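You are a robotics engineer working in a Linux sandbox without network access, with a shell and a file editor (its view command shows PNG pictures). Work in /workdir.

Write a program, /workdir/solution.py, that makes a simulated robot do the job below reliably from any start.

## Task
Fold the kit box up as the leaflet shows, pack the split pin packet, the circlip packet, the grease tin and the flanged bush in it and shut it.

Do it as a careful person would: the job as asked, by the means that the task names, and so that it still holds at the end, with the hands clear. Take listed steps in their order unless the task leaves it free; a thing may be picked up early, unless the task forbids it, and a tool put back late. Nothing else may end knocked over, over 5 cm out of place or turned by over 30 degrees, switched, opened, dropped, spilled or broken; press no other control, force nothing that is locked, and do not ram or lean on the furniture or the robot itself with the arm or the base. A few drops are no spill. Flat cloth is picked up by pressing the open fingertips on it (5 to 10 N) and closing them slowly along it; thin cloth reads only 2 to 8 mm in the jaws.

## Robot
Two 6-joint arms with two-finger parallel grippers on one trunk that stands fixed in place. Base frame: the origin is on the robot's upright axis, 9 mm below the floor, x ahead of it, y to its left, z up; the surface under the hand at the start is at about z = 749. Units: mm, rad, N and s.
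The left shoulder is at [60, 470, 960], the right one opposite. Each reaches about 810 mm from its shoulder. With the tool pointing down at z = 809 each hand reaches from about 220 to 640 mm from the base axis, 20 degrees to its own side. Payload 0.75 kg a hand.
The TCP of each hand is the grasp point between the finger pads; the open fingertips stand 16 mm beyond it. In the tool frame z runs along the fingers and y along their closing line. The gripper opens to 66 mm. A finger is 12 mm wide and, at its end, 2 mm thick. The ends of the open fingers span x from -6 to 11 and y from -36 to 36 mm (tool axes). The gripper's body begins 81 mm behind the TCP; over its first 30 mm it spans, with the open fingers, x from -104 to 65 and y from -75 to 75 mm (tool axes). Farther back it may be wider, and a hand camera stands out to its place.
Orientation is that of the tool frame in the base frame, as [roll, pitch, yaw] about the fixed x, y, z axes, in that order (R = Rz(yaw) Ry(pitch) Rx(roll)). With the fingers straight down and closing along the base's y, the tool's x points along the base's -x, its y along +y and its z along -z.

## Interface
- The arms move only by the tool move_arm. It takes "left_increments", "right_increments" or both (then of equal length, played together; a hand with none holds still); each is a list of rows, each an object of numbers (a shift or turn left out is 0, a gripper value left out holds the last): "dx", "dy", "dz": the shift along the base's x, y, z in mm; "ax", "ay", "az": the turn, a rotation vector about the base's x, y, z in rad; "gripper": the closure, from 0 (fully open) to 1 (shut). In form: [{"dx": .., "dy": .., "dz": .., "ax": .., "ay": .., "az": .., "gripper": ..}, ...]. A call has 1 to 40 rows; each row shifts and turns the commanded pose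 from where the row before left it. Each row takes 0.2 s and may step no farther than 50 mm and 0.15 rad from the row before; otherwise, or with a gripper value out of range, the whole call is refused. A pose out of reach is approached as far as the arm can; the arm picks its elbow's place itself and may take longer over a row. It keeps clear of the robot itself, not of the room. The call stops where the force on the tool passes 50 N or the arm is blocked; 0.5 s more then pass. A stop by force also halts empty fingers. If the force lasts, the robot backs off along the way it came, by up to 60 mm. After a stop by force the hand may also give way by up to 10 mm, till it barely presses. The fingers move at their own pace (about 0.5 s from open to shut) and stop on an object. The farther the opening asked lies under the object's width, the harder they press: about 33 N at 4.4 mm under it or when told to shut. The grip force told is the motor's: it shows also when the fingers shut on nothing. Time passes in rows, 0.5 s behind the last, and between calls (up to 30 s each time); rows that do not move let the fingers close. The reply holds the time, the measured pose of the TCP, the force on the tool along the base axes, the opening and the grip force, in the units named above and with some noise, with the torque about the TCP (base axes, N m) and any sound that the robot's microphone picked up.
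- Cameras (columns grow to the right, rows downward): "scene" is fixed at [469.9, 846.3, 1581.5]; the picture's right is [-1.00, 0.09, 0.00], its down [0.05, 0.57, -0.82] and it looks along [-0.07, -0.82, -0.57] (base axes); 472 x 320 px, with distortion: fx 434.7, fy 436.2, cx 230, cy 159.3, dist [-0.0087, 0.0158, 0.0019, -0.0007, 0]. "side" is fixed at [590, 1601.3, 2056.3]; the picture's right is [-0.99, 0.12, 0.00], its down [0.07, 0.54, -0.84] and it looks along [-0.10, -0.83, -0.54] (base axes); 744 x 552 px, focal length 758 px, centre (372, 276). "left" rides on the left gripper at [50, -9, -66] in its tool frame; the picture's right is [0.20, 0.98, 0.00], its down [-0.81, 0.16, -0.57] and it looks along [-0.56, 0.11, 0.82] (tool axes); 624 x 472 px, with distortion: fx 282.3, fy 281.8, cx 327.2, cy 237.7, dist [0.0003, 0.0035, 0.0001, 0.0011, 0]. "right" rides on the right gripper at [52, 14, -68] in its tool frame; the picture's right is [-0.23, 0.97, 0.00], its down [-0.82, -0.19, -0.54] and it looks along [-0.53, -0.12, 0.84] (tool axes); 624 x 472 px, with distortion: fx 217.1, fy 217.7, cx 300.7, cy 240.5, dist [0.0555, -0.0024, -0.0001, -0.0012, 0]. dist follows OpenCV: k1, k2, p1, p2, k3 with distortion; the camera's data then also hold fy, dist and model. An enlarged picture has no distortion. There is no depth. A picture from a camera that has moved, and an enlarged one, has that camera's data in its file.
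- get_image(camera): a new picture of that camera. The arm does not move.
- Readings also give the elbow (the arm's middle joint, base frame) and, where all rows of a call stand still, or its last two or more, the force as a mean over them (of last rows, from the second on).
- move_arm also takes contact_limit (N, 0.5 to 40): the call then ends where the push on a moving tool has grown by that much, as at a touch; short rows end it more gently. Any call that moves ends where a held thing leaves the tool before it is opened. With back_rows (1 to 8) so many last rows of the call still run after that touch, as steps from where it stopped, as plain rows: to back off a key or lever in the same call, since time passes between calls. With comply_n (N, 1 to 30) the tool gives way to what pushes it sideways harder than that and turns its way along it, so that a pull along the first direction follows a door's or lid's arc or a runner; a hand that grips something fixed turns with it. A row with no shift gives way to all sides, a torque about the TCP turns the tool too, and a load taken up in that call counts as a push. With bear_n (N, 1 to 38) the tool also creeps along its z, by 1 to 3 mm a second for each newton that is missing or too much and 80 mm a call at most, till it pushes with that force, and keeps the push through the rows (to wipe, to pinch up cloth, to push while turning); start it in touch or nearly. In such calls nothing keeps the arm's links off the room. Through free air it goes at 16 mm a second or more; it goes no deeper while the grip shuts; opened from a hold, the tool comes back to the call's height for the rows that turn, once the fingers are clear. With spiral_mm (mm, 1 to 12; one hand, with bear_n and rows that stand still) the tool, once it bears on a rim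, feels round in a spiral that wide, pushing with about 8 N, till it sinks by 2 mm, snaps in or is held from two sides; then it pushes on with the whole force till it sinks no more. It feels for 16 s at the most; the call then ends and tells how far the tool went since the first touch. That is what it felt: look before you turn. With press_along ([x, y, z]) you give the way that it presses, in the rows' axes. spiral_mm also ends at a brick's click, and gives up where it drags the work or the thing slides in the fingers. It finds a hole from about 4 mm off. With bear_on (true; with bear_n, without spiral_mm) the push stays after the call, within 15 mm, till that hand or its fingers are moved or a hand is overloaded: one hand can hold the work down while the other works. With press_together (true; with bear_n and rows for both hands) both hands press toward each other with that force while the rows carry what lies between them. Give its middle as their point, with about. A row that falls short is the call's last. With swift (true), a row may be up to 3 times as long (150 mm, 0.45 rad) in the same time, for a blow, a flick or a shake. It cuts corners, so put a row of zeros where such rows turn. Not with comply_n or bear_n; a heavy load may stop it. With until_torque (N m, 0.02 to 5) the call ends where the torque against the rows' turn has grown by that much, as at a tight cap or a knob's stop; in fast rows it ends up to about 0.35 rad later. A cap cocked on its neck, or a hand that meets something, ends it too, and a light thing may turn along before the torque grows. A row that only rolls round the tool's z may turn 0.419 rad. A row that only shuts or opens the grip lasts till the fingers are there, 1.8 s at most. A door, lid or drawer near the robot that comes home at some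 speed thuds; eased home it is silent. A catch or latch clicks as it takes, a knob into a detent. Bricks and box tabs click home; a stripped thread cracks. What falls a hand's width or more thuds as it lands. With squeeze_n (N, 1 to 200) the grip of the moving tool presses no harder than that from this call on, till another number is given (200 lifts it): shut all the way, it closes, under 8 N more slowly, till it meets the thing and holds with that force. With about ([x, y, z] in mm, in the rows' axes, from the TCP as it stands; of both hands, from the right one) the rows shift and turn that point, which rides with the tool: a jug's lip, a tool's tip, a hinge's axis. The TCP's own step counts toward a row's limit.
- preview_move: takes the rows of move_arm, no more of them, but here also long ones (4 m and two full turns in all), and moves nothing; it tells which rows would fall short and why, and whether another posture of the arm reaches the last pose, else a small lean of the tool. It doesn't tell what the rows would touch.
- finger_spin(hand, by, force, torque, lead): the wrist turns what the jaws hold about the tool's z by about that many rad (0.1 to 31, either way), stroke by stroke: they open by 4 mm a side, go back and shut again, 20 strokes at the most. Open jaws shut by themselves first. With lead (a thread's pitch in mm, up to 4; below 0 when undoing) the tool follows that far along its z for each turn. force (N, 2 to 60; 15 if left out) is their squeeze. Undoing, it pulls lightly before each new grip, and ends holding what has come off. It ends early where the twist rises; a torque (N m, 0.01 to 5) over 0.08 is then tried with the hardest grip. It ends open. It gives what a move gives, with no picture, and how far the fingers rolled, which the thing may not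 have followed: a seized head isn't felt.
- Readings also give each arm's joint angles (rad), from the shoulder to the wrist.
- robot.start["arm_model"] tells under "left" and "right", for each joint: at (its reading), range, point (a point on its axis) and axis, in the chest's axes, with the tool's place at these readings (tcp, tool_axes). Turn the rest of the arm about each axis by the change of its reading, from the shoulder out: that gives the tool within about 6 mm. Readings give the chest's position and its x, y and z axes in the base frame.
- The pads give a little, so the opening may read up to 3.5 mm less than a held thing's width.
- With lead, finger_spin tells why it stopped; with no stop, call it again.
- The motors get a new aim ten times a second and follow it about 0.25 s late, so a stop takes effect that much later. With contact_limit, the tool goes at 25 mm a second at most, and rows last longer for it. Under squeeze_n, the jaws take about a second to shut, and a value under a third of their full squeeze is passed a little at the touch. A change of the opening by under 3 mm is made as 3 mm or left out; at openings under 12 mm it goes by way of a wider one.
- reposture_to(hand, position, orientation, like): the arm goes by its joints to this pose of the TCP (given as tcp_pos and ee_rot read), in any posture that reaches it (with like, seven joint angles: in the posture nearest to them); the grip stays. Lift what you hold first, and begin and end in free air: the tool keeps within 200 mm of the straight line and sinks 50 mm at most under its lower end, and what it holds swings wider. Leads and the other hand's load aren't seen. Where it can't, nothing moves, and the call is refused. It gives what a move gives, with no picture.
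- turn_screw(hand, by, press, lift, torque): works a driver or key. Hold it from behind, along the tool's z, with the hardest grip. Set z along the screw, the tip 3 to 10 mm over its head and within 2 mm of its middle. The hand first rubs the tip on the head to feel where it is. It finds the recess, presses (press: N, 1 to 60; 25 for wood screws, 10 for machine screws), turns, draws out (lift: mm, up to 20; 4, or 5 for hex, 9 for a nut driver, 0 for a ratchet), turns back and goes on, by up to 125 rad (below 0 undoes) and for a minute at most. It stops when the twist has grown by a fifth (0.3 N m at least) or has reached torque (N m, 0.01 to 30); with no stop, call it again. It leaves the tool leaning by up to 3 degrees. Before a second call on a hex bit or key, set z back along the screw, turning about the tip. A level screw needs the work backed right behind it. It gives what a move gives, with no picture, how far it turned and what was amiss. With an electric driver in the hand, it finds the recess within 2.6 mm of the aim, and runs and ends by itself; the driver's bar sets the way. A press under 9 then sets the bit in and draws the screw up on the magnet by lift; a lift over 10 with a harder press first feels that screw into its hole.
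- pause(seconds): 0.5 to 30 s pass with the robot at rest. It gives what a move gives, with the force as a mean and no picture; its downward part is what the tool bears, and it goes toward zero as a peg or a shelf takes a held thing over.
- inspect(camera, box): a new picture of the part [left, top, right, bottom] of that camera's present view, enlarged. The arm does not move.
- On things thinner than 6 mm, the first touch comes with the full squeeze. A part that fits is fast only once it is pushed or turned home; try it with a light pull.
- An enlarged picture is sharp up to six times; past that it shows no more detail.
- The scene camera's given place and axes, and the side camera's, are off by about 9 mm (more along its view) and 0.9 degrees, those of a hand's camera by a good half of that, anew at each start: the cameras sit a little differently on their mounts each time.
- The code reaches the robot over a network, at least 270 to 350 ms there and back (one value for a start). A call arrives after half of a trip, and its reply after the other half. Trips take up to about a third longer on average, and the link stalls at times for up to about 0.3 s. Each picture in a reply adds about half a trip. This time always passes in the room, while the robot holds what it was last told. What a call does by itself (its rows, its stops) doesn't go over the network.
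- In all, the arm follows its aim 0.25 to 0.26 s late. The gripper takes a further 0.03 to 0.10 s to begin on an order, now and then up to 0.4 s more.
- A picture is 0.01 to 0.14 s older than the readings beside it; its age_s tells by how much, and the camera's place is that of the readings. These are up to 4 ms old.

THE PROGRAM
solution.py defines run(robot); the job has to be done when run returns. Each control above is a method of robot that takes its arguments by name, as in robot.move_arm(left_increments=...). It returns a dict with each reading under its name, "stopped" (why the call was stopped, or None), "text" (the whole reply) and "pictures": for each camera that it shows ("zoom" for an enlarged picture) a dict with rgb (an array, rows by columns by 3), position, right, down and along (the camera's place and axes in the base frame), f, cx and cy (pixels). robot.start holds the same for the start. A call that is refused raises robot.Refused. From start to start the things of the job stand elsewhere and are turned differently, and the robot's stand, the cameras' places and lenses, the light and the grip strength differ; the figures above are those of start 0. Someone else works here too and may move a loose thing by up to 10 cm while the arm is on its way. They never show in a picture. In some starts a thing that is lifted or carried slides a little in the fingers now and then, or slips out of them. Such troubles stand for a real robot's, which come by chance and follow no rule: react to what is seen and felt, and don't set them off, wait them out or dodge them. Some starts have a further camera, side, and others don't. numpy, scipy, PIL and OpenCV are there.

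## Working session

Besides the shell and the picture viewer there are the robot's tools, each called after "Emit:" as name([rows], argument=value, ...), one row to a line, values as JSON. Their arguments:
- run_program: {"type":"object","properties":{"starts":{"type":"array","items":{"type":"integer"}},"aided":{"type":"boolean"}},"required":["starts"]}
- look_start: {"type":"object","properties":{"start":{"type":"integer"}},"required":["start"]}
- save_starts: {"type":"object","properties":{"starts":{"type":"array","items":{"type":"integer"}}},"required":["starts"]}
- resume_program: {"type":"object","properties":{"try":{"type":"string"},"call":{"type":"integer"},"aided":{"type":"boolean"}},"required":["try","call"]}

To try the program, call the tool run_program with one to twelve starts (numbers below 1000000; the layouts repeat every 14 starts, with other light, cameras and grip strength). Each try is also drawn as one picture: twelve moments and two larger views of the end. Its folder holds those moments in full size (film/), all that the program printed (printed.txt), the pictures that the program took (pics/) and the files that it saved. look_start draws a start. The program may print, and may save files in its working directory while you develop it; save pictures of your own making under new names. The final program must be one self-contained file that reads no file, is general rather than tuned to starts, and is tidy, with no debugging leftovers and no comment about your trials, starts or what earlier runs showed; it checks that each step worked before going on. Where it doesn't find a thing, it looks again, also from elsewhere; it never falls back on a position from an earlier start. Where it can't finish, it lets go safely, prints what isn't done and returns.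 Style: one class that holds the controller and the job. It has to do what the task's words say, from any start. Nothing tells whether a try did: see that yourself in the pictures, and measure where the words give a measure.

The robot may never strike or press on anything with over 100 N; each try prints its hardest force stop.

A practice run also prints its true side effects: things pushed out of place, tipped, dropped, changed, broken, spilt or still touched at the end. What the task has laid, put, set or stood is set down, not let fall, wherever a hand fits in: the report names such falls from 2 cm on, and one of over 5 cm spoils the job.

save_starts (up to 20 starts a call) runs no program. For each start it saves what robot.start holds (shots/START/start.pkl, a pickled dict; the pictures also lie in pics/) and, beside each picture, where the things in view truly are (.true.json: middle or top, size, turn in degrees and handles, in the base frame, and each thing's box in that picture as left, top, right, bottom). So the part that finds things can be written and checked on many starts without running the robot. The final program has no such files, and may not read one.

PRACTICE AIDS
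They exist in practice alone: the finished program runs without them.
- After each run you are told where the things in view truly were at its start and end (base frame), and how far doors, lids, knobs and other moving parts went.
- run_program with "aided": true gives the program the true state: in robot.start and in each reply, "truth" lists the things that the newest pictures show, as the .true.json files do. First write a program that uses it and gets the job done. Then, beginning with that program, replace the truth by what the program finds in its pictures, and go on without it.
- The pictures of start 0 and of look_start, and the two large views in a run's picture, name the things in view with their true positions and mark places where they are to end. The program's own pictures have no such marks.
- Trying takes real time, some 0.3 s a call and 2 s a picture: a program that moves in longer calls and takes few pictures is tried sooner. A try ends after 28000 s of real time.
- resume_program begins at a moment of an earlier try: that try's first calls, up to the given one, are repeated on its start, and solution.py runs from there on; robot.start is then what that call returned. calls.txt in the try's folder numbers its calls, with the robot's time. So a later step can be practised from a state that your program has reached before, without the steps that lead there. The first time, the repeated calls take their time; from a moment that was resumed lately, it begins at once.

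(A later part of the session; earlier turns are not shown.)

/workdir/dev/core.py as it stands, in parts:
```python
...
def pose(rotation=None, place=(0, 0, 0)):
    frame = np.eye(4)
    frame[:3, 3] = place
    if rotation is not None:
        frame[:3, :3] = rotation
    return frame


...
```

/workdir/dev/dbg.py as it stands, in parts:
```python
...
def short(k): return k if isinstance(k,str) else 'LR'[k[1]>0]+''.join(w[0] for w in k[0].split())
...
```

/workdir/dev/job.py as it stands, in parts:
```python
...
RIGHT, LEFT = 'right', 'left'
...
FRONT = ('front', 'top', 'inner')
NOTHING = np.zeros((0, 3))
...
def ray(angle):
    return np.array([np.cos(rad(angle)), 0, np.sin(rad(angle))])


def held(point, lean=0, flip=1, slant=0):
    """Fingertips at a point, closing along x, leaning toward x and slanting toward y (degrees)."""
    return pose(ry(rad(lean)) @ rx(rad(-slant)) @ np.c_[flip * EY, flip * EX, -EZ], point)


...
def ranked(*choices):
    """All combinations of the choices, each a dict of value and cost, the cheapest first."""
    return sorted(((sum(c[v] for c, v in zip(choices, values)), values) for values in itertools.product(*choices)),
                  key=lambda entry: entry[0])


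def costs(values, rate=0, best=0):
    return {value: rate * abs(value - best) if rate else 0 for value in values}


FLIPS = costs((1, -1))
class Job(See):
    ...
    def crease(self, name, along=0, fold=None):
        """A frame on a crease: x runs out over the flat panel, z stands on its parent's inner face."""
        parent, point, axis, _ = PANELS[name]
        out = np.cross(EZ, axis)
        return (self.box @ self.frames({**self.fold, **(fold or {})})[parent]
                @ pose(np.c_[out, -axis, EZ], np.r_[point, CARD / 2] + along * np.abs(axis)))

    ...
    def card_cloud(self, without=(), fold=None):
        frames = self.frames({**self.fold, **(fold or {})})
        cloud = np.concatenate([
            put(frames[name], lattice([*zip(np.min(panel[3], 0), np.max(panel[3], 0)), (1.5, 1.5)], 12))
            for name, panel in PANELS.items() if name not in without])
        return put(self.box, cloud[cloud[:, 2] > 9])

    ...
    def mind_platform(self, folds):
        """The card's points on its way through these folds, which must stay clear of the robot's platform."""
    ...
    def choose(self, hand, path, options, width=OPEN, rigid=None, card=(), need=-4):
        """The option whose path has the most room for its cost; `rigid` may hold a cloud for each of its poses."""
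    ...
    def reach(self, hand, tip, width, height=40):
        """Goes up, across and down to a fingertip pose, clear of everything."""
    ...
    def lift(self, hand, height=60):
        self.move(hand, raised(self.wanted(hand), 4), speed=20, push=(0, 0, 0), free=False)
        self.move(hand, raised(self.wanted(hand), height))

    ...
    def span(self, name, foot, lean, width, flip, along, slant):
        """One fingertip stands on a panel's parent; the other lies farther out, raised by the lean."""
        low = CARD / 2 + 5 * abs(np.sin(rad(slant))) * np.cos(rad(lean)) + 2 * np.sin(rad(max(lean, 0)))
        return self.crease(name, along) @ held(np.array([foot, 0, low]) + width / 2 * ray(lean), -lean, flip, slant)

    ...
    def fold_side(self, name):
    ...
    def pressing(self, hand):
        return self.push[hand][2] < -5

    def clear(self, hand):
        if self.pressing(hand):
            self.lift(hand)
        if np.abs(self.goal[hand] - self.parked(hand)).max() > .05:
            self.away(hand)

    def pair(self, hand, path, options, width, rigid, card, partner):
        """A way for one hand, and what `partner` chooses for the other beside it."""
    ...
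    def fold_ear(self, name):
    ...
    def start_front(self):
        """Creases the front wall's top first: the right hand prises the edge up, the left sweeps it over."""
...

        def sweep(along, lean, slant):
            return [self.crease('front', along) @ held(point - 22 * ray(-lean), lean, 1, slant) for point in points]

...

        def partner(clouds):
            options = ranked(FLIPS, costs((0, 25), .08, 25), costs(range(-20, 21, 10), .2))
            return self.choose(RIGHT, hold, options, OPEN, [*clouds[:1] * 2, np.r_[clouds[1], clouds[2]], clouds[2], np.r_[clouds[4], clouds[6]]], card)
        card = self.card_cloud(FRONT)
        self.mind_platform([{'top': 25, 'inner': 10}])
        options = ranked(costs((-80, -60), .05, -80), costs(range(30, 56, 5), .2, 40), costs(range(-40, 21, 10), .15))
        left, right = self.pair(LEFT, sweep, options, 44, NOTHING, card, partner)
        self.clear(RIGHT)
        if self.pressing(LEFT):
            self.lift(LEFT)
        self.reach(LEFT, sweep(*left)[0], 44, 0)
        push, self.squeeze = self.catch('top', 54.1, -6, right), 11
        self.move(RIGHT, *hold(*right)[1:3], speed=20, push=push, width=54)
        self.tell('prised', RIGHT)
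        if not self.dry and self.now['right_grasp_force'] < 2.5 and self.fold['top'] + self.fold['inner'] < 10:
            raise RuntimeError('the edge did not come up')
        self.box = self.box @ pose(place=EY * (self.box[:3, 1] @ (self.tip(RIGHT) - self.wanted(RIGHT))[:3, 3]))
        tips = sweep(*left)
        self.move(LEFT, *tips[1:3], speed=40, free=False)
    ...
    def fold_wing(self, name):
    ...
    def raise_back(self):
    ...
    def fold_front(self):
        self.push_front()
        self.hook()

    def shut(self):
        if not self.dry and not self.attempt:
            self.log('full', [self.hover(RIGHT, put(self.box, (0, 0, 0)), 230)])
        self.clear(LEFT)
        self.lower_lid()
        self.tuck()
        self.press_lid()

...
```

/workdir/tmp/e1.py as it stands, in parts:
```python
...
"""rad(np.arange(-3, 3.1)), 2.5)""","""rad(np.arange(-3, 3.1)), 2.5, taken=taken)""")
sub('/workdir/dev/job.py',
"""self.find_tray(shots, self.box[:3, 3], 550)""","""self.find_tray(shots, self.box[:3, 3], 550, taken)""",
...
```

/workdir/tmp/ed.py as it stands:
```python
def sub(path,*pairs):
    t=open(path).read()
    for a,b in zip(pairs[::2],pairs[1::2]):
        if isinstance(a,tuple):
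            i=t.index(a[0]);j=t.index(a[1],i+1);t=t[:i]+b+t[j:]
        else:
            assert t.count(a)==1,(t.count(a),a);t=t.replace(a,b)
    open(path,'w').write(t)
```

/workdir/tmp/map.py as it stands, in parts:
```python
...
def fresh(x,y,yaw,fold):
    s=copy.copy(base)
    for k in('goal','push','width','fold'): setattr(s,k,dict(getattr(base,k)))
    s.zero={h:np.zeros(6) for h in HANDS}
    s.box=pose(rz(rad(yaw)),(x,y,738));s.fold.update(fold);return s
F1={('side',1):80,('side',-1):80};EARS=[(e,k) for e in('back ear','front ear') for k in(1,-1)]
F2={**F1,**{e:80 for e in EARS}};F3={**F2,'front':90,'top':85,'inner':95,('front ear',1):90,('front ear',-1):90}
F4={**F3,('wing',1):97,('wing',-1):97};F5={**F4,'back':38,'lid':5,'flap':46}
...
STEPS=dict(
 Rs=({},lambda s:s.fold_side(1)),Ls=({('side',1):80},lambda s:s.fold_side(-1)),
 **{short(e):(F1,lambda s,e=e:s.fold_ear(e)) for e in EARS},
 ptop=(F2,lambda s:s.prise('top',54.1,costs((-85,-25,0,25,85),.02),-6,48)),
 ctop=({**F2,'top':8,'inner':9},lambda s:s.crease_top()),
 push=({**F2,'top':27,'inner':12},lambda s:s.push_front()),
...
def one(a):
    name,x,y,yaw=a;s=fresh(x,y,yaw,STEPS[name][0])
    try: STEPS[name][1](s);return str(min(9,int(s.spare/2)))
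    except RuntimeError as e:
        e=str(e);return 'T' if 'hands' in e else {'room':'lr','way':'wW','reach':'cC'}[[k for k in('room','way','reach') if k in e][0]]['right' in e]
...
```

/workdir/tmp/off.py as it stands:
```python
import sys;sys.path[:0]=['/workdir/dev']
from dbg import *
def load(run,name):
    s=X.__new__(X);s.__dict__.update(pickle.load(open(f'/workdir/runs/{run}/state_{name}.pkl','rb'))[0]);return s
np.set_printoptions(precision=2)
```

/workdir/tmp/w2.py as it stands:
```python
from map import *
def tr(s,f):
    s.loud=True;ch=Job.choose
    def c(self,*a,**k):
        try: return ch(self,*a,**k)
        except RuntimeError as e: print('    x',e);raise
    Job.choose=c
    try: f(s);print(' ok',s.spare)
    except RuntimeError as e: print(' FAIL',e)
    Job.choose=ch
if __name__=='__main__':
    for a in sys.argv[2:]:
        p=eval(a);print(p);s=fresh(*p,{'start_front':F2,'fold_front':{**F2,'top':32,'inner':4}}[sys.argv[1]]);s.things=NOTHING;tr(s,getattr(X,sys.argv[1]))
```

```bash
cd /workdir; sed -n 1,400p dev/core.py
```

```text
import copy
import itertools
import re

import cv2
import numpy as np
from scipy.ndimage import map_coordinates
from scipy.optimize import least_squares
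from scipy.signal import fftconvolve
from scipy.spatial import ConvexHull
from scipy.spatial.transform import Rotation

inv, norm, rad, deg = np.linalg.inv, np.linalg.norm, np.radians, np.degrees
EX, EY, EZ = np.eye(3)


def rx(a):
    c, s = np.cos(a), np.sin(a)
    return np.array([[1, 0, 0], [0, c, -s], [0, s, c]])


def ry(a):
    c, s = np.cos(a), np.sin(a)
    return np.array([[c, 0, s], [0, 1, 0], [-s, 0, c]])


def rz(a):
    c, s = np.cos(a), np.sin(a)
    return np.array([[c, -s, 0], [s, c, 0], [0, 0, 1]])


def turn(vector):
    return cv2.Rodrigues(np.array(vector, float))[0]


def turn_of(matrix):
    return Rotation.from_matrix(matrix).as_rotvec()


def pose(rotation=None, place=(0, 0, 0)):
    frame = np.eye(4)
    frame[:3, 3] = place
    if rotation is not None:
        frame[:3, :3] = rotation
    return frame


def put(frame, points):
    return np.asarray(points, float) @ frame[:3, :3].T + frame[:3, 3]


def unit(vector):
    vector = np.asarray(vector, float)
    return vector / np.maximum(norm(vector, axis=-1, keepdims=True), 1e-9)


def heading(frame):
    return np.arctan2(frame[1, 0], frame[0, 0])


def blend(first, second, share):
    swing = turn(share * turn_of(second[:3, :3] @ first[:3, :3].T))
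    return pose(swing @ first[:3, :3], first[:3, 3] + share * (second[:3, 3] - first[:3, 3]))


def lattice(spans, step):
    axes = [np.linspace(low, high, int(np.ceil((high - low) / step)) + 1) for low, high in spans]
    return np.stack(np.meshgrid(*axes, indexing='ij'), -1).reshape(-1, len(spans))


def sample(image, pixels):
    return map_coordinates(image, [pixels[..., 1], pixels[..., 0]], order=1, mode='constant')


# The arms. Joint angles are mirrored for the left arm so that both share one model.
HANDS = {'left': -1, 'right': 1}
OTHER = {'left': 'right', 'right': 'left'}
UPPER_ARM, FOREARM, HAND = np.array([59.55, 0, 300]), 300.0, 199.8
LOW = np.array([-3.05, -1.81, 0.25, -3.05, -1.83, -3.05])
HIGH = np.array([3.05, 1.22, 3.10, 3.05, 2.19, 3.05])
GIVE = np.array([18, 4, 4, 40, 15, 40]) * 1e-3      # rad per N m
TIP = pose(place=(4.2, 0, 16))                         # the fingertips in the tool frame
OPEN = 66.0
FINGER = np.array([(x, y, z) for z, xs, ys in (
    (16, (-2, 10), (0, 2)), (-32, (-18, 21), (3, 22)), (-50, (-25, 29), (5, 26)),
    (-62, (-25, 27), (5, 26)), (-80, (-20, 15), (5, 26))) for x in xs for y in ys], float)
FINGER_FACES = np.unique(ConvexHull(FINGER).equations.round(3), axis=0)
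BLOCKS = np.array([((-38, 32), (-75, 75), (-112, -81)), ((-106, -30), (-25, 25), (-135, -84)),
                   ((-32, 32), (-38, 38), (-225, -110)), ((36, 68), (-32, 32), (-92, -56))], float)
BALL = 34 * np.r_[np.eye(3), -np.eye(3), unit(list(itertools.product((1, -1), repeat=3)))]
PLATFORM = lattice([(-200, 184), (-620, 620), (772, 838)], 2000)
SHELL = np.concatenate([lattice(block, 30) for block in BLOCKS])

# The blank, in its own frame: x to the right, y toward the lid, z up from the bench.
# Each panel: its parent, a point on its crease, the crease's axis and its outline.
CARD = 3.0
BENCH = 742.0                                          # a first guess; the cameras measure it


def both_halves(half):
    return half + [(-x, y) for x, y in reversed(half)]


PANELS = {
    'floor': (None, None, None, both_halves([(101.5, -71.5), (101.5, 71.5)])),
    'front': ('floor', (0, -71.5), -EX, both_halves([(103, -120.7), (103, -77.5), (101.5, -71.5)])),
    'top': ('front', (0, -120.7), -EX, both_halves([(99, -127.7), (99, -120.7)])),
    'inner': ('top', (0, -127.7), -EX, both_halves(
        [(39, -174.8), (41, -177.7), (71, -177.7), (73, -174.8), (96.4, -174.8), (99, -127.7)])),
    'back': ('floor', (0, 71.5), EX, both_halves([(101.3, 71.5), (101.3, 120.7)])),
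    'lid': ('back', (0, 120.7), EX, both_halves([(97, 120.7), (97, 254.2)])),
    'flap': ('lid', (0, 254.2), EX, both_halves([(92.4, 254.2), (80.3, 294.3)])),
}
for _s in (1, -1):
    for _name, _parent, _point, _axis, _outline in (
            ('side', 'floor', (101.5, 0), -_s * EY,
             [(101.5, -68.2), (150.7, -68.2), (150.7, 68.2), (101.5, 68.2)]),
            ('front ear', ('side', _s), (126.7, -68.2), -EX,
             [(104.5, -128.4), (138.8, -128.4), (148.7, -108.3), (148.7, -68.2), (104.5, -68.2)]),
            ('back ear', ('side', _s), (126.7, 68.2), EX,
             [(104.5, 68.2), (148.7, 68.2), (148.7, 104.3), (138.8, 124.5), (104.5, 124.5)]),
            ('wing', 'lid', (97, 187), -_s * EY,
             [(97, 126.8), (104.2, 128), (113.4, 133.7), (122.6, 144.1), (130.6, 157.1),
              (137.8, 171.3), (137.8, 231.2), (97, 247.3)])):
        PANELS[_name, _s] = (_parent, (_s * _point[0], _point[1]), _axis,
                             [(_s * x, y) for x, y in _outline][::_s])
CREASES = [name for name in PANELS if name != 'floor']


def rim_points():
    """Points round each panel: its number, the place, the way out, and the number of the panel creased there."""
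    for number, (name, panel) in enumerate(PANELS.items()):
        ring = np.pad(panel[3], ((0, 0), (0, 1)))
        for a, b in zip(ring, np.roll(ring, -1, 0)):
            length, way = norm(b - a), unit(b - a)
            out = np.cross(way, EZ)
            crease = sum(k for k, (parent, point, axis, _) in enumerate(PANELS.values())
                         if k and (parent == name or k == number) and abs(axis @ way) > .99 and abs((a[:2] - point) @ out[:2]) < 1)
            for along in np.linspace(2.5, length - 2.5, int(length / 5) + 1) if length > 8 else ():
                yield number, a + along * way, out, crease


RIMS = [np.array(column) for column in zip(*rim_points())]
BOUNDS = np.array([np.resize(ConvexHull(panel[3]).equations, (8, 3)) for panel in PANELS.values()])


class Core:
    """Controller."""
    squeeze = 200
    dry = clicked = False

    def __init__(self, robot):
        self.robot = robot
        self.now = robot.start
        chest = np.array(robot.start['chest position'])
        self.shoulder = {h: chest + robot.start['arm_model'][h]['point'][1] for h in HANDS}
        self.zero = {h: np.zeros(6) for h in HANDS}          # true joint angles less the readings
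        self.mount = {}                                      # each hand camera in its tool frame
        self.aim = {h: pose(place=8 * EZ) @ self.reading(h) for h in HANDS}      # the commanded pose
        self.drift = {h: np.zeros(6) for h in HANDS}         # the way each joint last moved
        self.push = {h: np.zeros(3) for h in HANDS}
        self.width = {h: self.now[h + '_gripper_width'] for h in HANDS}
        self.goal = {h: self.joints(h) for h in HANDS}
        self.lag, self.lag_spread = {}, {}
        for hand in HANDS:
            self.lag[hand] = np.r_[np.zeros(6), 2.5, 2, 6, 1.5, 3, 4, 2, 4, 2, 1.4, np.zeros(6)]
            spread = np.r_[3, 3, 4, 15, 15, 8, .5, .5, 5, 1, 2, 2, 1, 2, 1, .4, np.ones(6)]
            self.lag_spread[hand] = np.diag(spread ** 2)
            self.mount[hand] = inv(self.reading(hand)) @ self.lens_pose(robot.start['pictures'][hand])
        self.fixed = {name: self.lens_pose(shot) for name, shot in robot.start['pictures'].items()
                      if name not in HANDS}
        self.lens = {name: {k: v for k, v in shot.items() if k != 'rgb'}
                     for name, shot in robot.start['pictures'].items()}
        self.box = None
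        self.fold = dict.fromkeys(CREASES, 0.0)

    # ------------------------------------------------------------------ kinematics

    def chain(self, hand, q):
        """The joints' axes, a point on each axis, and the tool frame."""
        waist = rz(q[0])
        elbow = self.shoulder[hand] + waist @ ry(q[1]) @ UPPER_ARM
        fore = waist @ ry(q[1] + q[2]) @ rz(q[3])
        wrist = elbow + FOREARM * fore[:, 2]
        tool = fore @ ry(q[4]) @ rz(q[5])
        axes = np.array([EZ, waist[:, 1], waist[:, 1], fore[:, 2], fore[:, 1], tool[:, 2]])
        points = np.array([self.shoulder[hand]] * 2 + [elbow] + [wrist] * 3)
        return axes, points, pose(tool, wrist + HAND * tool[:, 2])

    def solve(self, hand, tool, near):
        """The joint angles nearest to `near` for a tool frame; out of reach, the stretched arm."""
        wrist = tool[:3, 3] - HAND * tool[:3, 2] - self.shoulder[hand]
        upper, crank = norm(UPPER_ARM), np.arctan2(UPPER_ARM[0], UPPER_ARM[2])
        bend = np.arccos(np.clip((wrist @ wrist - upper ** 2 - FOREARM ** 2) / (2 * upper * FOREARM), -1, 1))
        lean = (np.arctan2(np.hypot(*wrist[:2]), wrist[2])
                - np.arctan2(FOREARM * np.sin(bend), upper + FOREARM * np.cos(bend)))
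        waist = np.arctan2(wrist[1], wrist[0])
        m = (rz(waist) @ ry(lean + bend)).T @ tool[:3, :3]
        q = np.array([waist, lean - crank, bend + crank, np.arctan2(m[1, 2], m[0, 2]),
                      np.arccos(np.clip(m[2, 2], -1, 1)), np.arctan2(m[2, 1], -m[2, 0])])
        if near is None:
            return q
        flipped = q + [0, 0, 0, np.pi, -2 * q[4], np.pi]
        options = [near + (x - near + np.pi) % (2 * np.pi) - np.pi for x in (q, flipped)]
        return min(options, key=lambda x: np.abs(x - near).sum())

    def reading(self, hand):
        return pose(Rotation.from_euler('xyz', self.now[hand + '_ee_rot']).as_matrix(),
                    self.now[hand + '_tcp_pos'])

    def joints(self, hand):
        if self.dry:
            return self.goal[hand]
        s = HANDS[hand]
        told = np.delete(self.now[hand + '_joint angles'], 2) * [s, 1, 1, s, 1, s]
        tool = self.reading(hand)
        axes, points, model = self.chain(hand, told)
        miss = np.r_[(tool[:3, 3] - model[:3, 3]) / .1, turn_of(tool[:3, :3] @ model[:3, :3].T) / 1e-3]
        slope = np.r_[np.cross(axes, model[:3, 3] - points).T / .1, axes.T / 1e-3]
        return told + np.linalg.solve(slope.T @ slope + np.eye(6) / 7e-4 ** 2, slope.T @ miss)

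    def tip_at(self, hand, q):
        return self.chain(hand, q + self.zero[hand])[2] @ TIP

    def joints_for(self, hand, tip, near):
        zero = self.zero[hand]
        return self.solve(hand, tip @ inv(TIP), None if near is None else near + zero) - zero

    def tip(self, hand):
        """Where the fingertips truly are."""
        return self.tip_at(hand, self.joints(hand))

    def wanted(self, hand):
        """Where the fingertips were last sent."""
        return self.tip_at(hand, self.goal[hand])

    # ------------------------------------------------------------------ motion

    def lag_terms(self, hand, q, drift, relief=0):
        """Maps the lag model (aim offset, sag, friction, local rest) to each joint's lag in rad."""
        axes, points, tool = self.chain(hand, q)
        weights = ((1, .79, .27 * points[1] + .73 * points[2]), (2, .73, .37 * points[2] + .63 * points[3]),
                   (5, .96, put(tool, (-15, 0, -106))))
        load = np.zeros(6)
        for last, mass, place in weights:
            load[:last + 1] += (np.cross(place - points, -9.81e-3 * mass * EZ) * axes).sum(1)[:last + 1]
        slope = np.r_[np.cross(axes, tool[:3, 3] - points).T * 1e-3, axes.T * .2]
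        offset = np.linalg.solve(slope.T @ slope + 1e-4 * np.eye(6), slope.T) * [1, 1, 1, .2, .2, .2]
        return 1e-3 * np.c_[offset, np.diag(load)[:, [1, 2, 4]], -np.diag(drift),
                            -np.eye(6)[1] * drift * np.abs(load - relief), np.eye(6)]

    def learn_lag(self, hand, travel):
        """Kalman update of the lag model from an arm at rest in free air."""
        q = self.joints(hand)
        terms = self.lag_terms(hand, q, self.drift[hand])
        axes, points, tool = self.chain(hand, q)
        slope = np.r_[np.cross(axes, tool[:3, 3] - points).T / .6, axes.T / 4e-3]
        miss = slope @ (q - self.solve(hand, self.aim[hand], q) - terms @ self.lag[hand])
        terms = slope @ terms
        spread = self.lag_spread[hand]
        spread[-6:, -6:] += np.diag([1, 2, 3, 2, 2, 2]) ** 2 * min(1, .1 + 3 * travel)
        gain = spread @ terms.T @ inv(terms @ spread @ terms.T + np.eye(6))
        self.lag[hand] = self.lag[hand] + gain @ miss
        self.lag_spread[hand] = spread - gain @ terms @ spread
        self.advance(hand, self.lag[hand][:6] * np.repeat((1, 1e-3), 3))
        self.lag[hand][:6] = 0

    def advance(self, hand, step):
        self.aim[hand] = pose(turn(step[3:]) @ self.aim[hand][:3, :3], self.aim[hand][:3, 3] + step[:3])

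    def row(self, hand, q, push, width):
        """The rows that bring the joints to q, with the fingertips pushing as asked."""
        self.drift[hand] = np.clip(self.drift[hand] + (q - self.goal[hand]) / 8e-4, -1, 1)
        self.goal[hand], self.push[hand], self.width[hand] = q, push, width
        axes, points, tool = self.chain(hand, q)
        torque = np.cross(axes, (tool @ TIP)[:3, 3] - points) @ push * 1e-3
        order = q - self.lag_terms(hand, q, self.drift[hand], torque) @ self.lag[hand] + GIVE * torque
        aim, last = self.chain(hand, order)[2], self.aim[hand]
        step = np.r_[aim[:3, 3] - last[:3, 3], turn_of(aim[:3, :3] @ last[:3, :3].T)]
        step /= max(1, norm(step[:3]) / 45, norm(step[3:]) / .14)
        self.advance(hand, step)
        row = dict(zip(('dx', 'dy', 'dz', 'ax', 'ay', 'az'), step.tolist()))
        return dict(row, gripper=float(np.clip(1 - width / OPEN, 0, 1)))

    def play(self, tracks, free=True):
        """Plays one list of (joints, push, width) for each hand, a row for each entry."""
        if self.dry:
            for hand, track in tracks.items():
                self.goal[hand], self.push[hand], self.width[hand] = track[-1]
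            return
        before, length, done = dict(self.goal), max(map(len, tracks.values())), 0
        while done < length:
            count = -(-(length - done) // -(-(length - done) // 40))
            rows = {hand + '_increments': [self.row(hand, *track[min(done + k, len(track) - 1)]) for k in range(count)]
                    for hand, track in tracks.items()}
            self.now = self.robot.move_arm(**rows, squeeze_n=self.squeeze)
            self.clicked |= 'click' in self.now['text']
            fault = self.now['stopped']
            if fault:
                for hand in HANDS:
                    if hand in tracks or hand + ' hand' in fault:
                        self.resume(hand, hand + ' hand' in fault)
                slip = re.search(r'row (\d+).*left the tool', fault)
                if not slip:
                    raise RuntimeError(f"a move was {fault.split(' (the')[0]}")
                print('  slip stop', slip[1])
                count = int(slip[1]) - (done + int(slip[1]) == length)
            done += count
        for hand in tracks:
            if hand + ' hand out of reach' in self.now['text']:
                print('  out of reach', hand)
                self.resume(hand, False)
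                if norm((self.tip(hand) - self.tip_at(hand, tracks[hand][-1][0]))[:3, 3]) > 12:
                    raise RuntimeError(f'the {hand} hand fell short')
            elif free and norm(self.push[hand]) < .01:
                self.learn_lag(hand, np.abs(self.goal[hand] - before[hand]).max())

    def resume(self, hand, reset):
        """Takes the commanded pose up again after a stop: it was reset to the reading, or is reckoned from it."""
        q = self.goal[hand] = self.joints(hand)
        self.push[hand], self.aim[hand] = np.zeros(3), self.reading(hand)
        if not reset:
            self.aim[hand] = self.chain(hand, q - self.lag_terms(hand, q, self.drift[hand]) @ self.lag[hand])[2]
            self.lag_spread[hand][:6, :6] += np.diag([6, 6, 6, 20, 20, 20]) ** 2

    def track(self, hand, tips, speed, push=None, width=None):
        """Rows through the fingertip poses, eased in and out; push and width change on the way."""
        rate, last = min(.55, speed / 60), self.wanted(hand)
        postures, places, times = [self.goal[hand]], [-1], [0]
        for index, tip in enumerate(tips):
            length, angle = norm(tip[:3, 3] - last[:3, 3]), norm(turn_of(tip[:3, :3] @ last[:3, :3].T))
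            count = int(max(length / 8, angle / .03)) + 1
            for share in np.arange(1, count + 1) / count:
                q = self.joints_for(hand, blend(last, tip, share), postures[-1])
                times.append(times[-1] + max(length / count / speed, angle / count / rate,
                                             np.abs(q - postures[-1]).max() / rate / 1.2, 1e-3))
                postures.append(q)
                places.append(index - 1 + share)
            last = tip
        postures = np.array(postures)
        if (postures[1:] < LOW).any() or (postures[1:] > HIGH).any():
            raise RuntimeError(f'the {hand} hand cannot reach')
        count = int(np.ceil(times[-1] / .2)) + 2
        pace = np.minimum(1, np.minimum(np.arange(1, count + 1) / 2, np.arange(count, 0, -1) / 3))
        pushes = np.vstack([self.push[hand], self.push[hand] if push is None else push])
        widths = np.atleast_1d(self.width[hand] if width is None else width)
        rows = []
        for share in np.cumsum(pace) / pace.sum():
            place = np.interp(share * times[-1], times, places)
            stage = share if len(pushes) == 2 else place + 1
            rows.append((np.array([np.interp(share * times[-1], times, column) for column in postures.T]),
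                         np.array([np.interp(stage, np.arange(len(pushes)), column) for column in pushes.T]),
                         np.interp(place, np.arange(len(widths)), widths)))
        return rows

    def move(self, hand, *tips, speed=100, push=None, width=None, free=True):
        self.play({hand: self.track(hand, tips or [self.wanted(hand)], speed, push, width)}, free)

    def settle(self, hand, within=1.0):
        for _ in range(3):
            if norm(self.tip(hand)[:3, 3] - self.wanted(hand)[:3, 3]) < within:
                break
            goal, self.goal[hand] = self.goal[hand], self.joints(hand)
            self.play({hand: [(goal, self.push[hand], self.width[hand])]})

    def wait(self, seconds):
        if not self.dry:
            self.now = self.robot.pause(seconds=seconds)

    def swing(self, hand, q, width=None):
        """Goes through free air by the joints."""
        start = self.goal[hand]
        tips = [self.tip_at(hand, start + share * (q - start)) for share in np.linspace(0, 1, 13)[1:]]
        self.move(hand, *tips, speed=170, width=width)

    # ------------------------------------------------------------------ cameras

    @staticmethod
    def lens_pose(shot):
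        u, _, v = np.linalg.svd(np.c_[shot['right'], shot['down'], shot['along']])
        return pose(u @ v, shot['position'])

    @staticmethod
    def pixels(shot, points):
        """Projects points given in the camera's frame."""
        depth = np.maximum(points[..., 2], 1e-3)
        x, y = points[..., 0] / depth, points[..., 1] / depth
        k = shot.get('dist', np.zeros(5))
        r = np.minimum(x * x + y * y, 3.5)
        gain = 1 + r * (k[0] + r * (k[1] + r * k[4]))
        a, b = np.clip(x, -2, 2), np.clip(y, -2, 2)
        u = x * gain + 2 * k[2] * a * b + k[3] * (r + 2 * a * a)
        v = y * gain + 2 * k[3] * a * b + k[2] * (r + 2 * b * b)
        return np.stack([shot['f'] * u + shot['cx'], shot.get('fy', shot['f']) * v + shot['cy']], -1)

    def hulls(self, hand, q, width):
        """The arm as convex lumps, each given by its corners."""
        _, points, tool = self.chain(hand, q + self.zero[hand])
        crank = points[1] + rz(q[0]) @ ry(q[1]) @ (UPPER_ARM * EZ)
        return ([put(tool, (FINGER + width / 2 * EY) * [1, s, 1]) for s in (1, -1)]
```

```bash
cd /workdir; cat dev/see.py; sed -n 690,712p dev/job.py; cat tmp/map.py | head -30
```

```text
from core import *

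TRAY = np.array([93.0, 112.0, 13.0])                   # half its sides along the rim, and the rim's height
TRAY_FLOOR, PART_HEIGHT = 3.5, 17.5
LEAFLET = np.array([210.0, 155.0, 265.0])              # half its width, and its top edge from its foot
SHAPES = {('front', 'top', 'inner'): ((0, 0, 0), (0, 30, 8), (25, 45, 10), (52, 50, 15), (52, 60, 50), (52, 45, 105), (90, 86, 94)),
          ('back', 'lid', 'flap'): ((0, 0, 0), (0, 0, 45), (20, 10, 48), (40, 6, 48), (40, 25, 55), (5, 25, 55), (45, 45, 55),
                                    (89, 75, 95), (89, 91, 86))}
CORNERS = (np.repeat(range(len(PANELS)), 12),
           np.concatenate([np.c_[np.resize(panel[3], (12, 2)), [CARD / 2] * 12] for panel in PANELS.values()]))


def border(half, step):
    """Points round a rectangle, and the way out at each."""
    rows = [(side * half[k] * way + along * np.cross(way, EZ), side * way)
            for k, way in enumerate((EX, EY)) for side in (1, -1)
            for along in np.linspace(6 - half[1 - k], half[1 - k] - 6, int(2 * half[1 - k] / step))]
    return np.array(rows).transpose(1, 0, 2)


class See(Core):
    fast = ()

    def find_leaflet(self, shots):
        """The middle of the leaflet's foot, by its bright border and its dark drawings."""
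        marks = [(x, 4, 0, -1) for x in range(-200, 201, 20)]
        marks += [(210 * side, up, side, 0) for side in (1, -1) for up in (17, 50, 85, 145, 230)] * 2
        marks += [(x, up, 0, way) for x in range(60, 141, 20) for up, way in ((17, 1), (85, -1))]
        marks += [(middle + side * half, up, -side, 0) for side in (1, -1) for middle, half, up in (
            (100, 48, 50), (-100, 56, 50), (-52, 34, 145), (50, 30, 145), (150, 45, 145), (-150, 42, 230))]
        x, up, *ways = np.array(marks, float).T
        level = self.box[2, 3] * EZ
        share, place = self.search(shots, 'light', .04, np.c_[x, up / 2, up * .866] + level, np.c_[(*ways, 0 * x)],
                                   ((0, 1200), (-1000, 600)), rad(np.arange(-210, -20, 2.5)), 8)
        self.share = share
        return place @ pose(place=level) if share > .3 else None

    def find_tray(self, shots, about, reach, taken=()):
        points, ways = border(TRAY, 10)
        points, ways, level = np.r_[points + 4 * ways, points - 4 * ways], np.r_[-ways, ways], self.box[2, 3] * EZ
        points += level + 11 * EZ
        _, place = self.search(shots, 'light', .015, points, ways, np.add.outer(about[:2], (-reach, reach)),
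                               rad(np.arange(0, 180, 3)), 4, taken=taken)
        share, place = self.search(shots, 'light', .015, points, ways, np.add.outer(place[:2, 3], (-170, 170)),
                                   heading(place) + rad(np.arange(-3, 3.1)), 2.5, taken=taken)
        self.share = share
        return place @ pose(place=level) if share > .2 else None

    def find_parts(self, shot, ground, zone):
        """The footprints of the parts that lie on a plain ground, where `zone` holds."""
        grid = lattice([(-240, 240)] * 2 + [(0, 0)], 1).reshape(481, 481, 3)
        zone, solid, hidden = zone(grid), 1, False
        for height in (1, PART_HEIGHT):
            local = put(inv(shot['pose']) @ ground, grid + height * EZ)
            spots = self.pixels(shot, local).astype('f4')
            sight = cv2.remap(shot['free'], spots, None, cv2.INTER_NEAREST) > .99
            if (sight & zone).sum() < 5000:
                return []
            view = np.log(cv2.GaussianBlur(cv2.remap(shot['rgb'], spots, None, cv2.INTER_LINEAR), (0, 0), .8) + 15.)
            view -= np.median(view[sight & zone], 0)
            for _ in range(3):
                plain = sight & zone & (np.ptp(view, axis=2) < .15) & (np.abs(view.mean(2)) < .25)
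                view -= (grid + EZ) @ np.linalg.lstsq((grid + EZ)[plain], view[plain], rcond=None)[0]
            odd = (np.ptp(view, axis=2) / .25) ** 2 + (np.maximum(view.mean(2), 0) / .25) ** 2 > 1
            odd = cv2.morphologyEx((odd & sight & zone).astype('u1'), cv2.MORPH_CLOSE, np.ones((5, 5)))
            cv2.fillPoly(odd, cv2.findContours(odd, cv2.RETR_EXTERNAL, cv2.CHAIN_APPROX_NONE)[0], 1)
            solid, hidden = solid & odd, hidden | ~sight
        solid = cv2.morphologyEx(solid, cv2.MORPH_OPEN, cv2.getStructuringElement(cv2.MORPH_ELLIPSE, (9, 9)))
        hidden, parts = cv2.dilate(hidden.astype('u1'), np.ones((5, 5))), []
        self.solid = solid
        for ring in cv2.findContours(solid, cv2.RETR_EXTERNAL, cv2.CHAIN_APPROX_NONE)[0]:
            ring = ring[:, 0, ::-1]
            middle, sides, angle = cv2.minAreaRect(ring.astype('f4') - 240)
            if 28 < min(sides) < 58 and max(sides) < 82:
                parts.append(dict(frame=ground @ pose(rz(rad(angle + 90 * (sides[0] > sides[1]))), (*middle, 0)),
                                  sides=np.sort(sides), whole=not hidden[tuple(ring.T)].any(),
                                  round=cv2.contourArea(cv2.convexHull(ring)) < .86 * sides[0] * sides[1]))
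        return parts

    # ------------------------------------------------------------------ the half folded box

    def locate(self, shots, skip, reach, step):
        """Searches round the box's last place for where its rims fit best."""
        moves = lattice([(-reach, reach)] * 2 + [(-reach, reach)], step)
        boxes = np.array([self.box @ pose(rz(a / 160), (x, y, 0)) for x, y, a in moves])
        score = -norm(moves, axis=1) / reach * .1
        for shot in shots:
            owner, flat, outward, alone = self.rims(shot, self.box, self.fold, 2)
            keep, frames, views = alone & ~np.isin(owner, skip), self.frames(self.fold), inv(shot['pose']) @ boxes
            inner, outer = (self.pixels(shot, self.folded(frames, owner, flat + way * outward)[keep] @ views[:, :3, :3].transpose(0, 2, 1)
                                        + views[:, None, :3, 3]) for way in (-step, step))
            score += (np.clip(sample(shot['hue'], inner) - sample(shot['hue'], outer), -.06, .06)
                      * sample(shot['free'], inner) * sample(shot['free'], outer)).sum(1)
        self.box = boxes[score.argmax()]

    def shadow(self, shot, fold):
        """The card's outline in a picture of a quarter of the size."""
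        mask, view = np.zeros(shot['free'][::4, ::4].shape, 'u1'), inv(shot['pose']) @ self.box
        spots = self.pixels(shot, put(view, self.folded(self.frames(fold), *CORNERS)))
        for ring in np.clip(4 * spots, -1e5, 1e5).astype('i4').reshape(len(PANELS), -1, 2):
            cv2.fillConvexPoly(mask, cv2.convexHull(ring), 1, shift=4)
        return mask > 0

    def tint(self, shot):
        """For each pixel of that size: its area in square cm, counted against the card where it lacks the card's colour."""
        hue, free, inside = shot['hue'][::4, ::4], shot['free'][::4, ::4] > .99, self.shadow(shot, self.fold)
        if min((free & inside).sum(), (free & ~inside).sum()) < 200:
            return 0 * hue
        card, ground = np.percentile(hue[free & inside], 60), np.percentile(hue[free & ~inside], 40)
        area = (.4 * norm(shot['pose'][:3, 3] - put(self.box, (0, 0, 25))) / shot['f']) ** 2
        return free * min(area, .2) * np.clip((4 * hue - 2 * card - 2 * ground) / max(card - ground, .06), -1, 1)

    def evidence(self, shots, fold):
        """How well the pictures bear these folds out, by the card's rims and its outline."""
        finds = [self.match(shot, self.box, fold, 2.5, 2) for shot in shots]
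        return sum(2 * np.minimum(found['strength'] / 8, 1).sum() - .7 * len(found['sought'])
                   + .5 * shot['tint'][self.shadow(shot, fold)].sum() for shot, found in zip(shots, finds))

    def refine(self, shots, spread, reaches):
        """Fits the box's place and folds to the rims; returns the share found and each fold's uncertainty."""
        box, fold = self.box, np.array([self.fold[name] for name in CREASES])
        scale = np.r_[.05, 8, 8, [spread[name] for name in CREASES], [1.2] * 3 * len(shots)]

        def errors(x):
            y = x * scale
            self.box, self.fold = box @ pose(rz(y[0]), (*y[1:3], 0)), dict(zip(CREASES, fold + y[3:3 + len(fold)]))
            frames = self.frames(self.fold)
            parts = [self.misses(shot, found, pose(place=slip) @ inv(shot['pose']) @ self.box, frames)
                     for shot, found, slip in zip(shots, finds, y[3 + len(fold):].reshape(-1, 3))]
            gaps = np.concatenate(parts) / reach * 3
            return np.r_[np.sign(gaps) * np.sqrt(np.log1p(gaps ** 2)) * .7, x]
        x = np.zeros(len(scale))
        for reach in reaches:
            finds = [self.match(shot, self.box, self.fold, reach) for shot in shots]
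            fit = least_squares(errors, x, max_nfev=8)
            x = fit.x
            rest = errors(x)[:-len(x)]
        doubt = np.sqrt(np.diag(inv(fit.jac.T @ fit.jac))) * scale
        return (np.abs(rest) < .8).sum() / (sum(len(found['sought']) for found in finds) + 30), dict(zip(CREASES, doubt[3:]))

    def fit(self, shots, changed):
        """The box's place and folds from pictures, where the creases named may be far from their guess."""
        moving = set(changed)
        for name in CREASES:
            if PANELS[name][0] in moving:
                moving.add(name)
        skip, start = [k for k, name in enumerate(PANELS) if name in moving], (self.box, self.fold)
        for reach, step in ((24, 4), (126, 7)):
            self.box, self.fold = start
            self.locate(shots, skip, reach, step)
            self.refine(shots, dict.fromkeys(CREASES, .5), (6, 3))
            for shot in shots:
                shot['tint'] = self.tint(shot)
            for name in sorted(changed, key=CREASES.index) + [name for name in CREASES if name not in self.fast]:
                guess, rate = start[1][name], .12 if name in changed else .3
                angles = {self.fold[name], *np.arange(0, max(guess + 25, 30 * (name in changed)), 5 if name in changed else 8.)}
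                self.fold = max(({**self.fold, name: angle} for angle in angles),
                                key=lambda fold: self.evidence(shots, fold) - rate * min(abs(fold[name] - guess), 30)
                                - 4 * (name not in changed and fold[name] != self.fold[name]))
            loose = [name for name in CREASES if name in changed or abs(self.fold[name] - start[1][name]) > 3]
            share, doubt = self.refine(shots, {name: 8 if name in loose else 1 for name in CREASES}, (5, 3, 2))
            if share > .35:
                break
        self.fold = {name: start[1][name] if name in self.fast else angle * (angle > 3.5) for name, angle in self.fold.items()}
        return share, doubt

    def refit(self, shots):
        """As fit, for a box that may have sprung into any of its usual shapes."""
        self.fit(shots, ())
        for names, shapes in SHAPES.items():
            if names[0] not in self.fast:
                self.fold = max([self.fold] + [{**self.fold, **dict(zip(names, shape))} for shape in shapes],
                                key=lambda fold: self.evidence(shots, fold))
                self.fit(shots, names)

    def glance(self):
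        middle = put(self.box, (0, 50, 25))
        shots = [self.shoot(camera, middle, 240) for camera in self.fixed]
        for hand in HANDS:
            if unit(put(inv(self.tip(hand) @ inv(TIP) @ self.mount[hand]), middle))[2] > .3 and norm((self.tip(hand)[:3, 3] - middle)[:2]) < 330:
                shots.append(self.shoot(hand))
        return shots
        double.dry, double.spare, double.box, double.fold = True, 18, box, dict(self.fold)
        double.goal, double.width = {hand: self.parked(hand) for hand in HANDS}, dict(self.width)
        double.push = dict.fromkeys(HANDS, np.zeros(3))
        try:
            action(double)
        except RuntimeError as error:
            self.why = str(error)
            return -np.inf
        return double.spare

    def margins(self, boxes, points):
        """For points of the box at several places: their distances from all that bounds the work."""
        spots = np.einsum('nij,kj->nki', boxes[:, :3, :3], points) + boxes[:, None, :3, 3]
        margins = {hand: -norm((spots - self.shoulder[hand])[..., :2], axis=2) for hand in HANDS}
        for name, frame, half in (('tray', self.tray, TRAY[:2] + 4), ('leaflet', self.leaflet @ pose(place=150 * EY), (210, 150))):
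            outside = np.abs(put(inv(frame), spots)[..., :2]) - half
            margins[name] = norm(np.maximum(outside, 0), axis=2) + np.minimum(outside.max(2), 0)
        return dict(margins, platform=spots[..., 0], edge=put(inv(self.edge), spots)[..., 1])

    def shortfall(self, boxes, wishes):
        return norm([np.zeros(len(boxes))] + [np.maximum(limit - self.margins(boxes, np.array([(x, y, 0)]))[kind][:, 0], 0)
                                              for kind, x, y, limit in wishes], axis=0)

import os;os.environ['OMP_NUM_THREADS']=os.environ['OPENBLAS_NUM_THREADS']='1'
import sys,time,copy;sys.path[:0]=['/workdir/tmp']
from off import *
from multiprocessing import Pool
base=load('074_start103','cal');base.dry=True
def fresh(x,y,yaw,fold):
    s=copy.copy(base)
    for k in('goal','push','width','fold'): setattr(s,k,dict(getattr(base,k)))
    s.zero={h:np.zeros(6) for h in HANDS}
    s.box=pose(rz(rad(yaw)),(x,y,738));s.fold.update(fold);return s
F1={('side',1):80,('side',-1):80};EARS=[(e,k) for e in('back ear','front ear') for k in(1,-1)]
F2={**F1,**{e:80 for e in EARS}};F3={**F2,'front':90,'top':85,'inner':95,('front ear',1):90,('front ear',-1):90}
F4={**F3,('wing',1):97,('wing',-1):97};F5={**F4,'back':38,'lid':5,'flap':46}
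def hold(s): s.press(L,s.lean_on({(-100,y,50.7):abs(y-10)/10 for y in (-25,-10,10,30)},15,68),0,18)
STEPS=dict(
 Rs=({},lambda s:s.fold_side(1)),Ls=({('side',1):80},lambda s:s.fold_side(-1)),
 **{short(e):(F1,lambda s,e=e:s.fold_ear(e)) for e in EARS},
 ptop=(F2,lambda s:s.prise('top',54.1,costs((-85,-25,0,25,85),.02),-6,48)),
 ctop=({**F2,'top':8,'inner':9},lambda s:s.crease_top()),
 push=({**F2,'top':27,'inner':12},lambda s:s.push_front()),
 hook=({**F2,'top':27,'inner':12},lambda s:(s.push_front(),s.hook())),
 hold=(F3,hold),
 Rw=(F3,lambda s:s.fold_tuck(('wing',1),40.8,costs((0,14,28),.1,14))),Lw=(F3,lambda s:s.fold_tuck(('wing',-1),40.8,costs((0,14,28),.1,14))),
 back=(F4,lambda s:(hold(s),s.raise_back())),
 lower=(F5,lambda s:s.lower_lid()),tuck=(F5,lambda s:(s.lower_lid(),s.tuck(),s.press_lid())))
def one(a):
    name,x,y,yaw=a;s=fresh(x,y,yaw,STEPS[name][0])
    try: STEPS[name][1](s);return str(min(9,int(s.spare/2)))
    except RuntimeError as e:
        e=str(e);return 'T' if 'hands' in e else {'room':'lr','way':'wW','reach':'cC'}[[k for k in('room','way','reach') if k in e][0]]['right' in e]
```

```bash
cd /workdir; cat > tmp/e2.py <<'EOF'
from ed import sub
sub('/workdir/dev/job.py',
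("        def sweep(along, lean, slant):","        self.clear(RIGHT)\n        if self.pressing(LEFT):\n            self.lift(LEFT)\n        self.reach(LEFT, sweep"),
'''        def sweep(along, lean, slant, twist):
            return [self.crease('front', along) @ pose(rz(rad(twist)), point) @ held(-15 * ray(-lean), lean, 1, slant) for point in points]

        def hold(*way):
            return [self.span('top', -6, lean, width, *way) for lean, width in ((0, 60), (10, 59.4), (19, 58.8), (21, OPEN), (36, OPEN))]

        def partner(clouds):
            options = ranked(costs((-85, -60), .05, -85), costs((30, 40, 45, 50, 55), .2, 40), costs(range(-40, 21, 10), .1),
                             costs(range(-45, 16, 15), .1))
            return self.choose(LEFT, sweep, options, 30, [np.concatenate(clouds[::2]), *[np.r_[clouds[2], clouds[4]]] * 2, *clouds[4:] * 4], card)
        card = self.card_cloud(FRONT)
        self.mind_platform([{'top': 25, 'inner': 10}])
        options = ranked(FLIPS, costs((0, 25), .08, 25), costs(range(-10, 21, 10), .1, 10))
        right, left = self.pair(RIGHT, hold, options, OPEN, NOTHING, card, partner)
''',
"sweep(*left)[0], 44, 0)","sweep(*left)[0], 30, 0)")
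EOF
cd tmp; python3 e2.py; sed -n 30,60p map.py; time python3 w2.py start_front 374,-176,-150 386,-248,-125 440,-260,-105
```

```text
        e=str(e);return 'T' if 'hands' in e else {'room':'lr','way':'wW','reach':'cC'}[[k for k in('room','way','reach') if k in e][0]]['right' in e]
XS=range(440,259,-30);YS=range(-100,-301,-40);YAWS=(-105,-120,-135,-150)
if __name__=='__main__':
    with Pool(2) as p:
        for name in sys.argv[1:] or STEPS:
            t=time.time();r=np.array(p.map(one,[(name,x,y,w) for x in XS for w in YAWS for y in YS],4)).reshape(len(XS),len(YAWS),-1)
            print(name,YAWS,'y -100..-300',round(time.time()-t),'s')
            for x,row in zip(XS,r): print(' ',x,'  '.join(''.join(c) for c in row),flush=True)
(374, -176, -150)
   choose r (1, 25, -10) card 14
   choose l (-85, 55, 0, 0) thing 1
   choose r (1, 0, -10) card 13
   choose l (-85, 50, -10, 0) thing 0
   choose r (1, 0, 0) card 10
   choose l (-85, 55, 0, -15) thing 13
 ok 10.042901321646447
(386, -248, -125)
   choose r (1, 0, -10) card 13
   choose l (-85, 55, -10, -30) thing -4
   choose r (1, 0, 0) platform 5
   choose l (-85, 45, -30, 0) wrist 3
   choose r (1, 25, -10) platform 1
    x the left hand has no room {'limits': 37, 'platform': 170, 'wrist': 11, 'thing': 116, 'bench': 16}
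    x the right hand has no room {'platform': 3, 'limits': 6, 'wrist': 4}
 ok 3.1158158601051995
(440, -260, -105)
   choose r (1, 25, -10) card 14
    x the left hand has no room {'limits': 95, 'platform': 168, 'wrist': 13, 'thing': 72, 'bench': 2}
   choose r (-1, 0, 10) wrist 13
   choose l (-85, 40, -20, -45) limits 11
 ok 11.219549108524188
real	0m5.645s
user	0m5.520s
sys	0m0.072s
```

```bash
cd /workdir/tmp; python3 - <<'EOF'
from ed import sub
sub('/workdir/dev/job.py',"costs(range(-10, 21, 10), .1, 10))","costs(range(-10, 21, 10), .15))")
sub('/workdir/tmp/map.py',("STEPS=dict(","def one(a)"),'''STEPS=dict(
 Rs=({},lambda s:s.fold_side(('side',1))),Ls=({('side',1):80},lambda s:s.fold_side(('side',-1))),
 **{short(e):(F1,lambda s,e=e:s.fold_ear(e)) for e in EARS},
 start=(F2,lambda s:s.start_front()),
 lock=({**F2,'top':32,'inner':4},lambda s:s.fold_front()),
 Rw=(F3,lambda s:s.fold_wing(('wing',1))),Lw=(F3,lambda s:s.fold_wing(('wing',-1))),
 back=(F4,lambda s:s.raise_back()),shut=(F5,lambda s:s.shut()))
''',
"s=fresh(x,y,yaw,STEPS[name][0])","s=fresh(x,y,yaw,STEPS[name][0]);s.things=NOTHING",
"return 'T' if 'hands' in e else","return 'T' if 'hands' in e else 'P' if 'meet the' in e else",
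"str(min(9,int(s.spare/2)))","str(min(9,int(s.spare/2))) if s.spare>=0 else '-'")
EOF
time python3 map.py start lock
```

```text
start (-105, -120, -135, -150) y -100..-300 71 s
  440 666651  222263  554433  255551
  410 TTTTTT  222222  444452  455553
  380 TTTTTT  TTTTTW  444422  555543
  350 PPPPPP  PPPPPP  PPPPPP  111111
  320 PPPPPP  PPPPPP  PPPPPP  PPPPPP
  290 PPPPPP  PPPPPP  PPPPPP  PPPPPP
  260 PPPPPP  PPPPPP  PPPPPP  PPPPPP
lock (-105, -120, -135, -150) y -100..-300 55 s
  440 53102T  54541T  -4330T  6402TT
  410 TTTTTT  44453c  -0140T  662-TT
  380 TTTTTT  333230  ---22l  221-1T
  350 PPPPPP  PPPPPP  rrrrPP  110rlT
  320 PPPPPP  PPPPPP  PrrrrP  PPPrrr
  290 rrrrrr  rrrrrr  rrrrrr  rrrrrr
  260 rrrrrr  rrrrrr  rrrrrr  rrrrrr
real	2m6.814s
user	4m7.187s
sys	0m0.126s
```

```bash
cd /workdir/tmp; time FROM=6 TO=8 python3 dry.py; python3 - <<'EOF'
import pickle,numpy as np
L=pickle.load(open('/workdir/tmp/layouts.pkl','rb'))
f=lambda P:'(%d,%d,%d)'%(*P[:2,3],round(np.degrees(np.arctan2(P[1,0],P[0,0]))))
for i in range(14):
    l=L[i];B=np.linalg.inv(l['box']);print(i,f(l['box']),'tray',f(l['tray']),f(B@l['tray']),'leaf',f(l['leaflet']),f(B@l['leaflet']))
EOF
```

```text
0 (269,-138,-136): ->(362,-188,-145)[(16,7)]!6 cfw6 ->(386,-188,-130)[(24,-2),(26,9)] lfw9 11s
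1 (300,-205,-140): ->(350,-236,-150)[(14,2),(17,-99),(18,-1),(18,-2),(19,0),(20,2)] cfw2 ->(374,-248,-135)[(27,8)] lfw7 19s
2 (290,-85,-145): ->(374,-188,-155)[(10,5),(11,5),(11,-1),(11,-99),(11,-2),(11,-1)] cfw4 lfw8 21s
3 (308,-150,-95): ->(374,-224,-145)[(14,-99),(15,-1),(15,-99),(15,1),(16,-99),(17,-99)] cfw0 ->(374,-212,-155)[(11,0),(12,-99),(13,-99),(14,-1),(14,-3),(15,-99)] lfw0 38s
4 (301,-158,-121): ->(374,-200,-145)[(11,0),(12,-99),(13,-99),(14,3),(14,5),(14,3)] cfw5 ->(386,-176,-150)[(11,0),(15,3),(16,-1),(18,-99),(22,2),(24,-2)] lfw3 38s
5 (402,-77,-121): ->(386,-176,-155)[(11,-1),(11,5),(12,5),(12,-1),(12,5),(12,-1)] cfw4 lfw9 25s
6 (302,-199,-142): ->(422,-248,-115)[(28,12)]!11 cfw11 lfw8 5s
7 (355,-266,-106): ->(362,-308,-140)[(19,-99),(21,-99),(22,-2),(23,-99),(24,-99),(32,-99)] cfw-1 ->(374,-260,-125)[(42,-99),(50,-2),(60,2),(63,-99),(64,-99),(66,-99)] lfw2 19s
8 (341,-181,-128): ->(362,-188,-150)[(9,-3),(10,3),(10,5),(11,-2),(11,5),(12,5)] cfw5 ->(374,-200,-155)[(11,8)] lfw7 33s
9 (357,-153,-129): ->(374,-176,-150)[(8,5),(9,4),(9,2),(9,2),(9,9)] cfw9 ->(374,-140,-155)[(10,8)] lfw7 20s
10 (372,-288,-97): ->(374,-296,-145)[(17,-99),(17,-99),(19,4),(20,-99),(20,-99),(20,-2)] cfw3 ->(386,-236,-130)[(25,1),(27,7)] lfw7 27s
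11 (343,-208,-101): ->(338,-296,-160)[(22,-99),(24,-99),(24,-99),(25,-99),(26,-99),(26,-1)] cfw0 lfw FAIL the hands have no room 11s
12 (314,-124,-106): ->(374,-188,-165)[(12,-99),(13,3),(13,-99),(13,-99),(13,-3),(14,4)] cfw3 lfw-2 39s
13 (362,-285,-101): cfw FAIL the hands have no room 4s
0 (269,-138,-136) tray (506,17,-134) (-278,53,2) leaf (368,-560,-148) (221,372,-11)
1 (300,-205,-140) tray (453,21,-146) (-262,-74,-6) leaf (312,-600,-158) (244,310,-18)
2 (290,-85,-145) tray (470,144,-133) (-278,-84,12) leaf (488,-544,-138) (101,489,8)
3 (308,-150,-95) tray (354,123,-80) (-275,22,15) leaf (680,-400,-102) (216,392,-7)
4 (301,-158,-121) tray (481,81,-135) (-297,31,-14) leaf (480,-528,-140) (224,343,-19)
5 (402,-77,-121) tray (492,156,-121) (-246,-42,0) leaf (600,-440,-125) (209,356,-4)
6 (302,-199,-142) tray (469,11,-135) (-260,-62,7) leaf (304,-600,-138) (245,317,5)
7 (355,-266,-106) tray (393,4,-103) (-270,-37,3) leaf (624,-512,-105) (162,326,1)
8 (341,-181,-128) tray (479,78,-125) (-289,-50,3) leaf (560,-480,-135) (100,356,-7)
9 (357,-153,-129) tray (531,73,-140) (-285,-7,-11) leaf (440,-520,-145) (232,295,-16)
10 (372,-288,-97) tray (373,54,-100) (-339,-40,-3) leaf (656,-560,-110) (235,315,-13)
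11 (343,-208,-101) tray (333,54,-103) (-255,-59,-2) leaf (640,-336,-115) (68,315,-14)
12 (314,-124,-106) tray (431,165,-92) (-310,32,14) leaf (664,-264,-98) (38,375,8)
13 (362,-285,-101) tray (405,-4,-95) (-284,-11,6) leaf (672,-424,-102) (77,330,-1)
real	2m48.385s
user	5m12.452s
sys	0m2.163s
```

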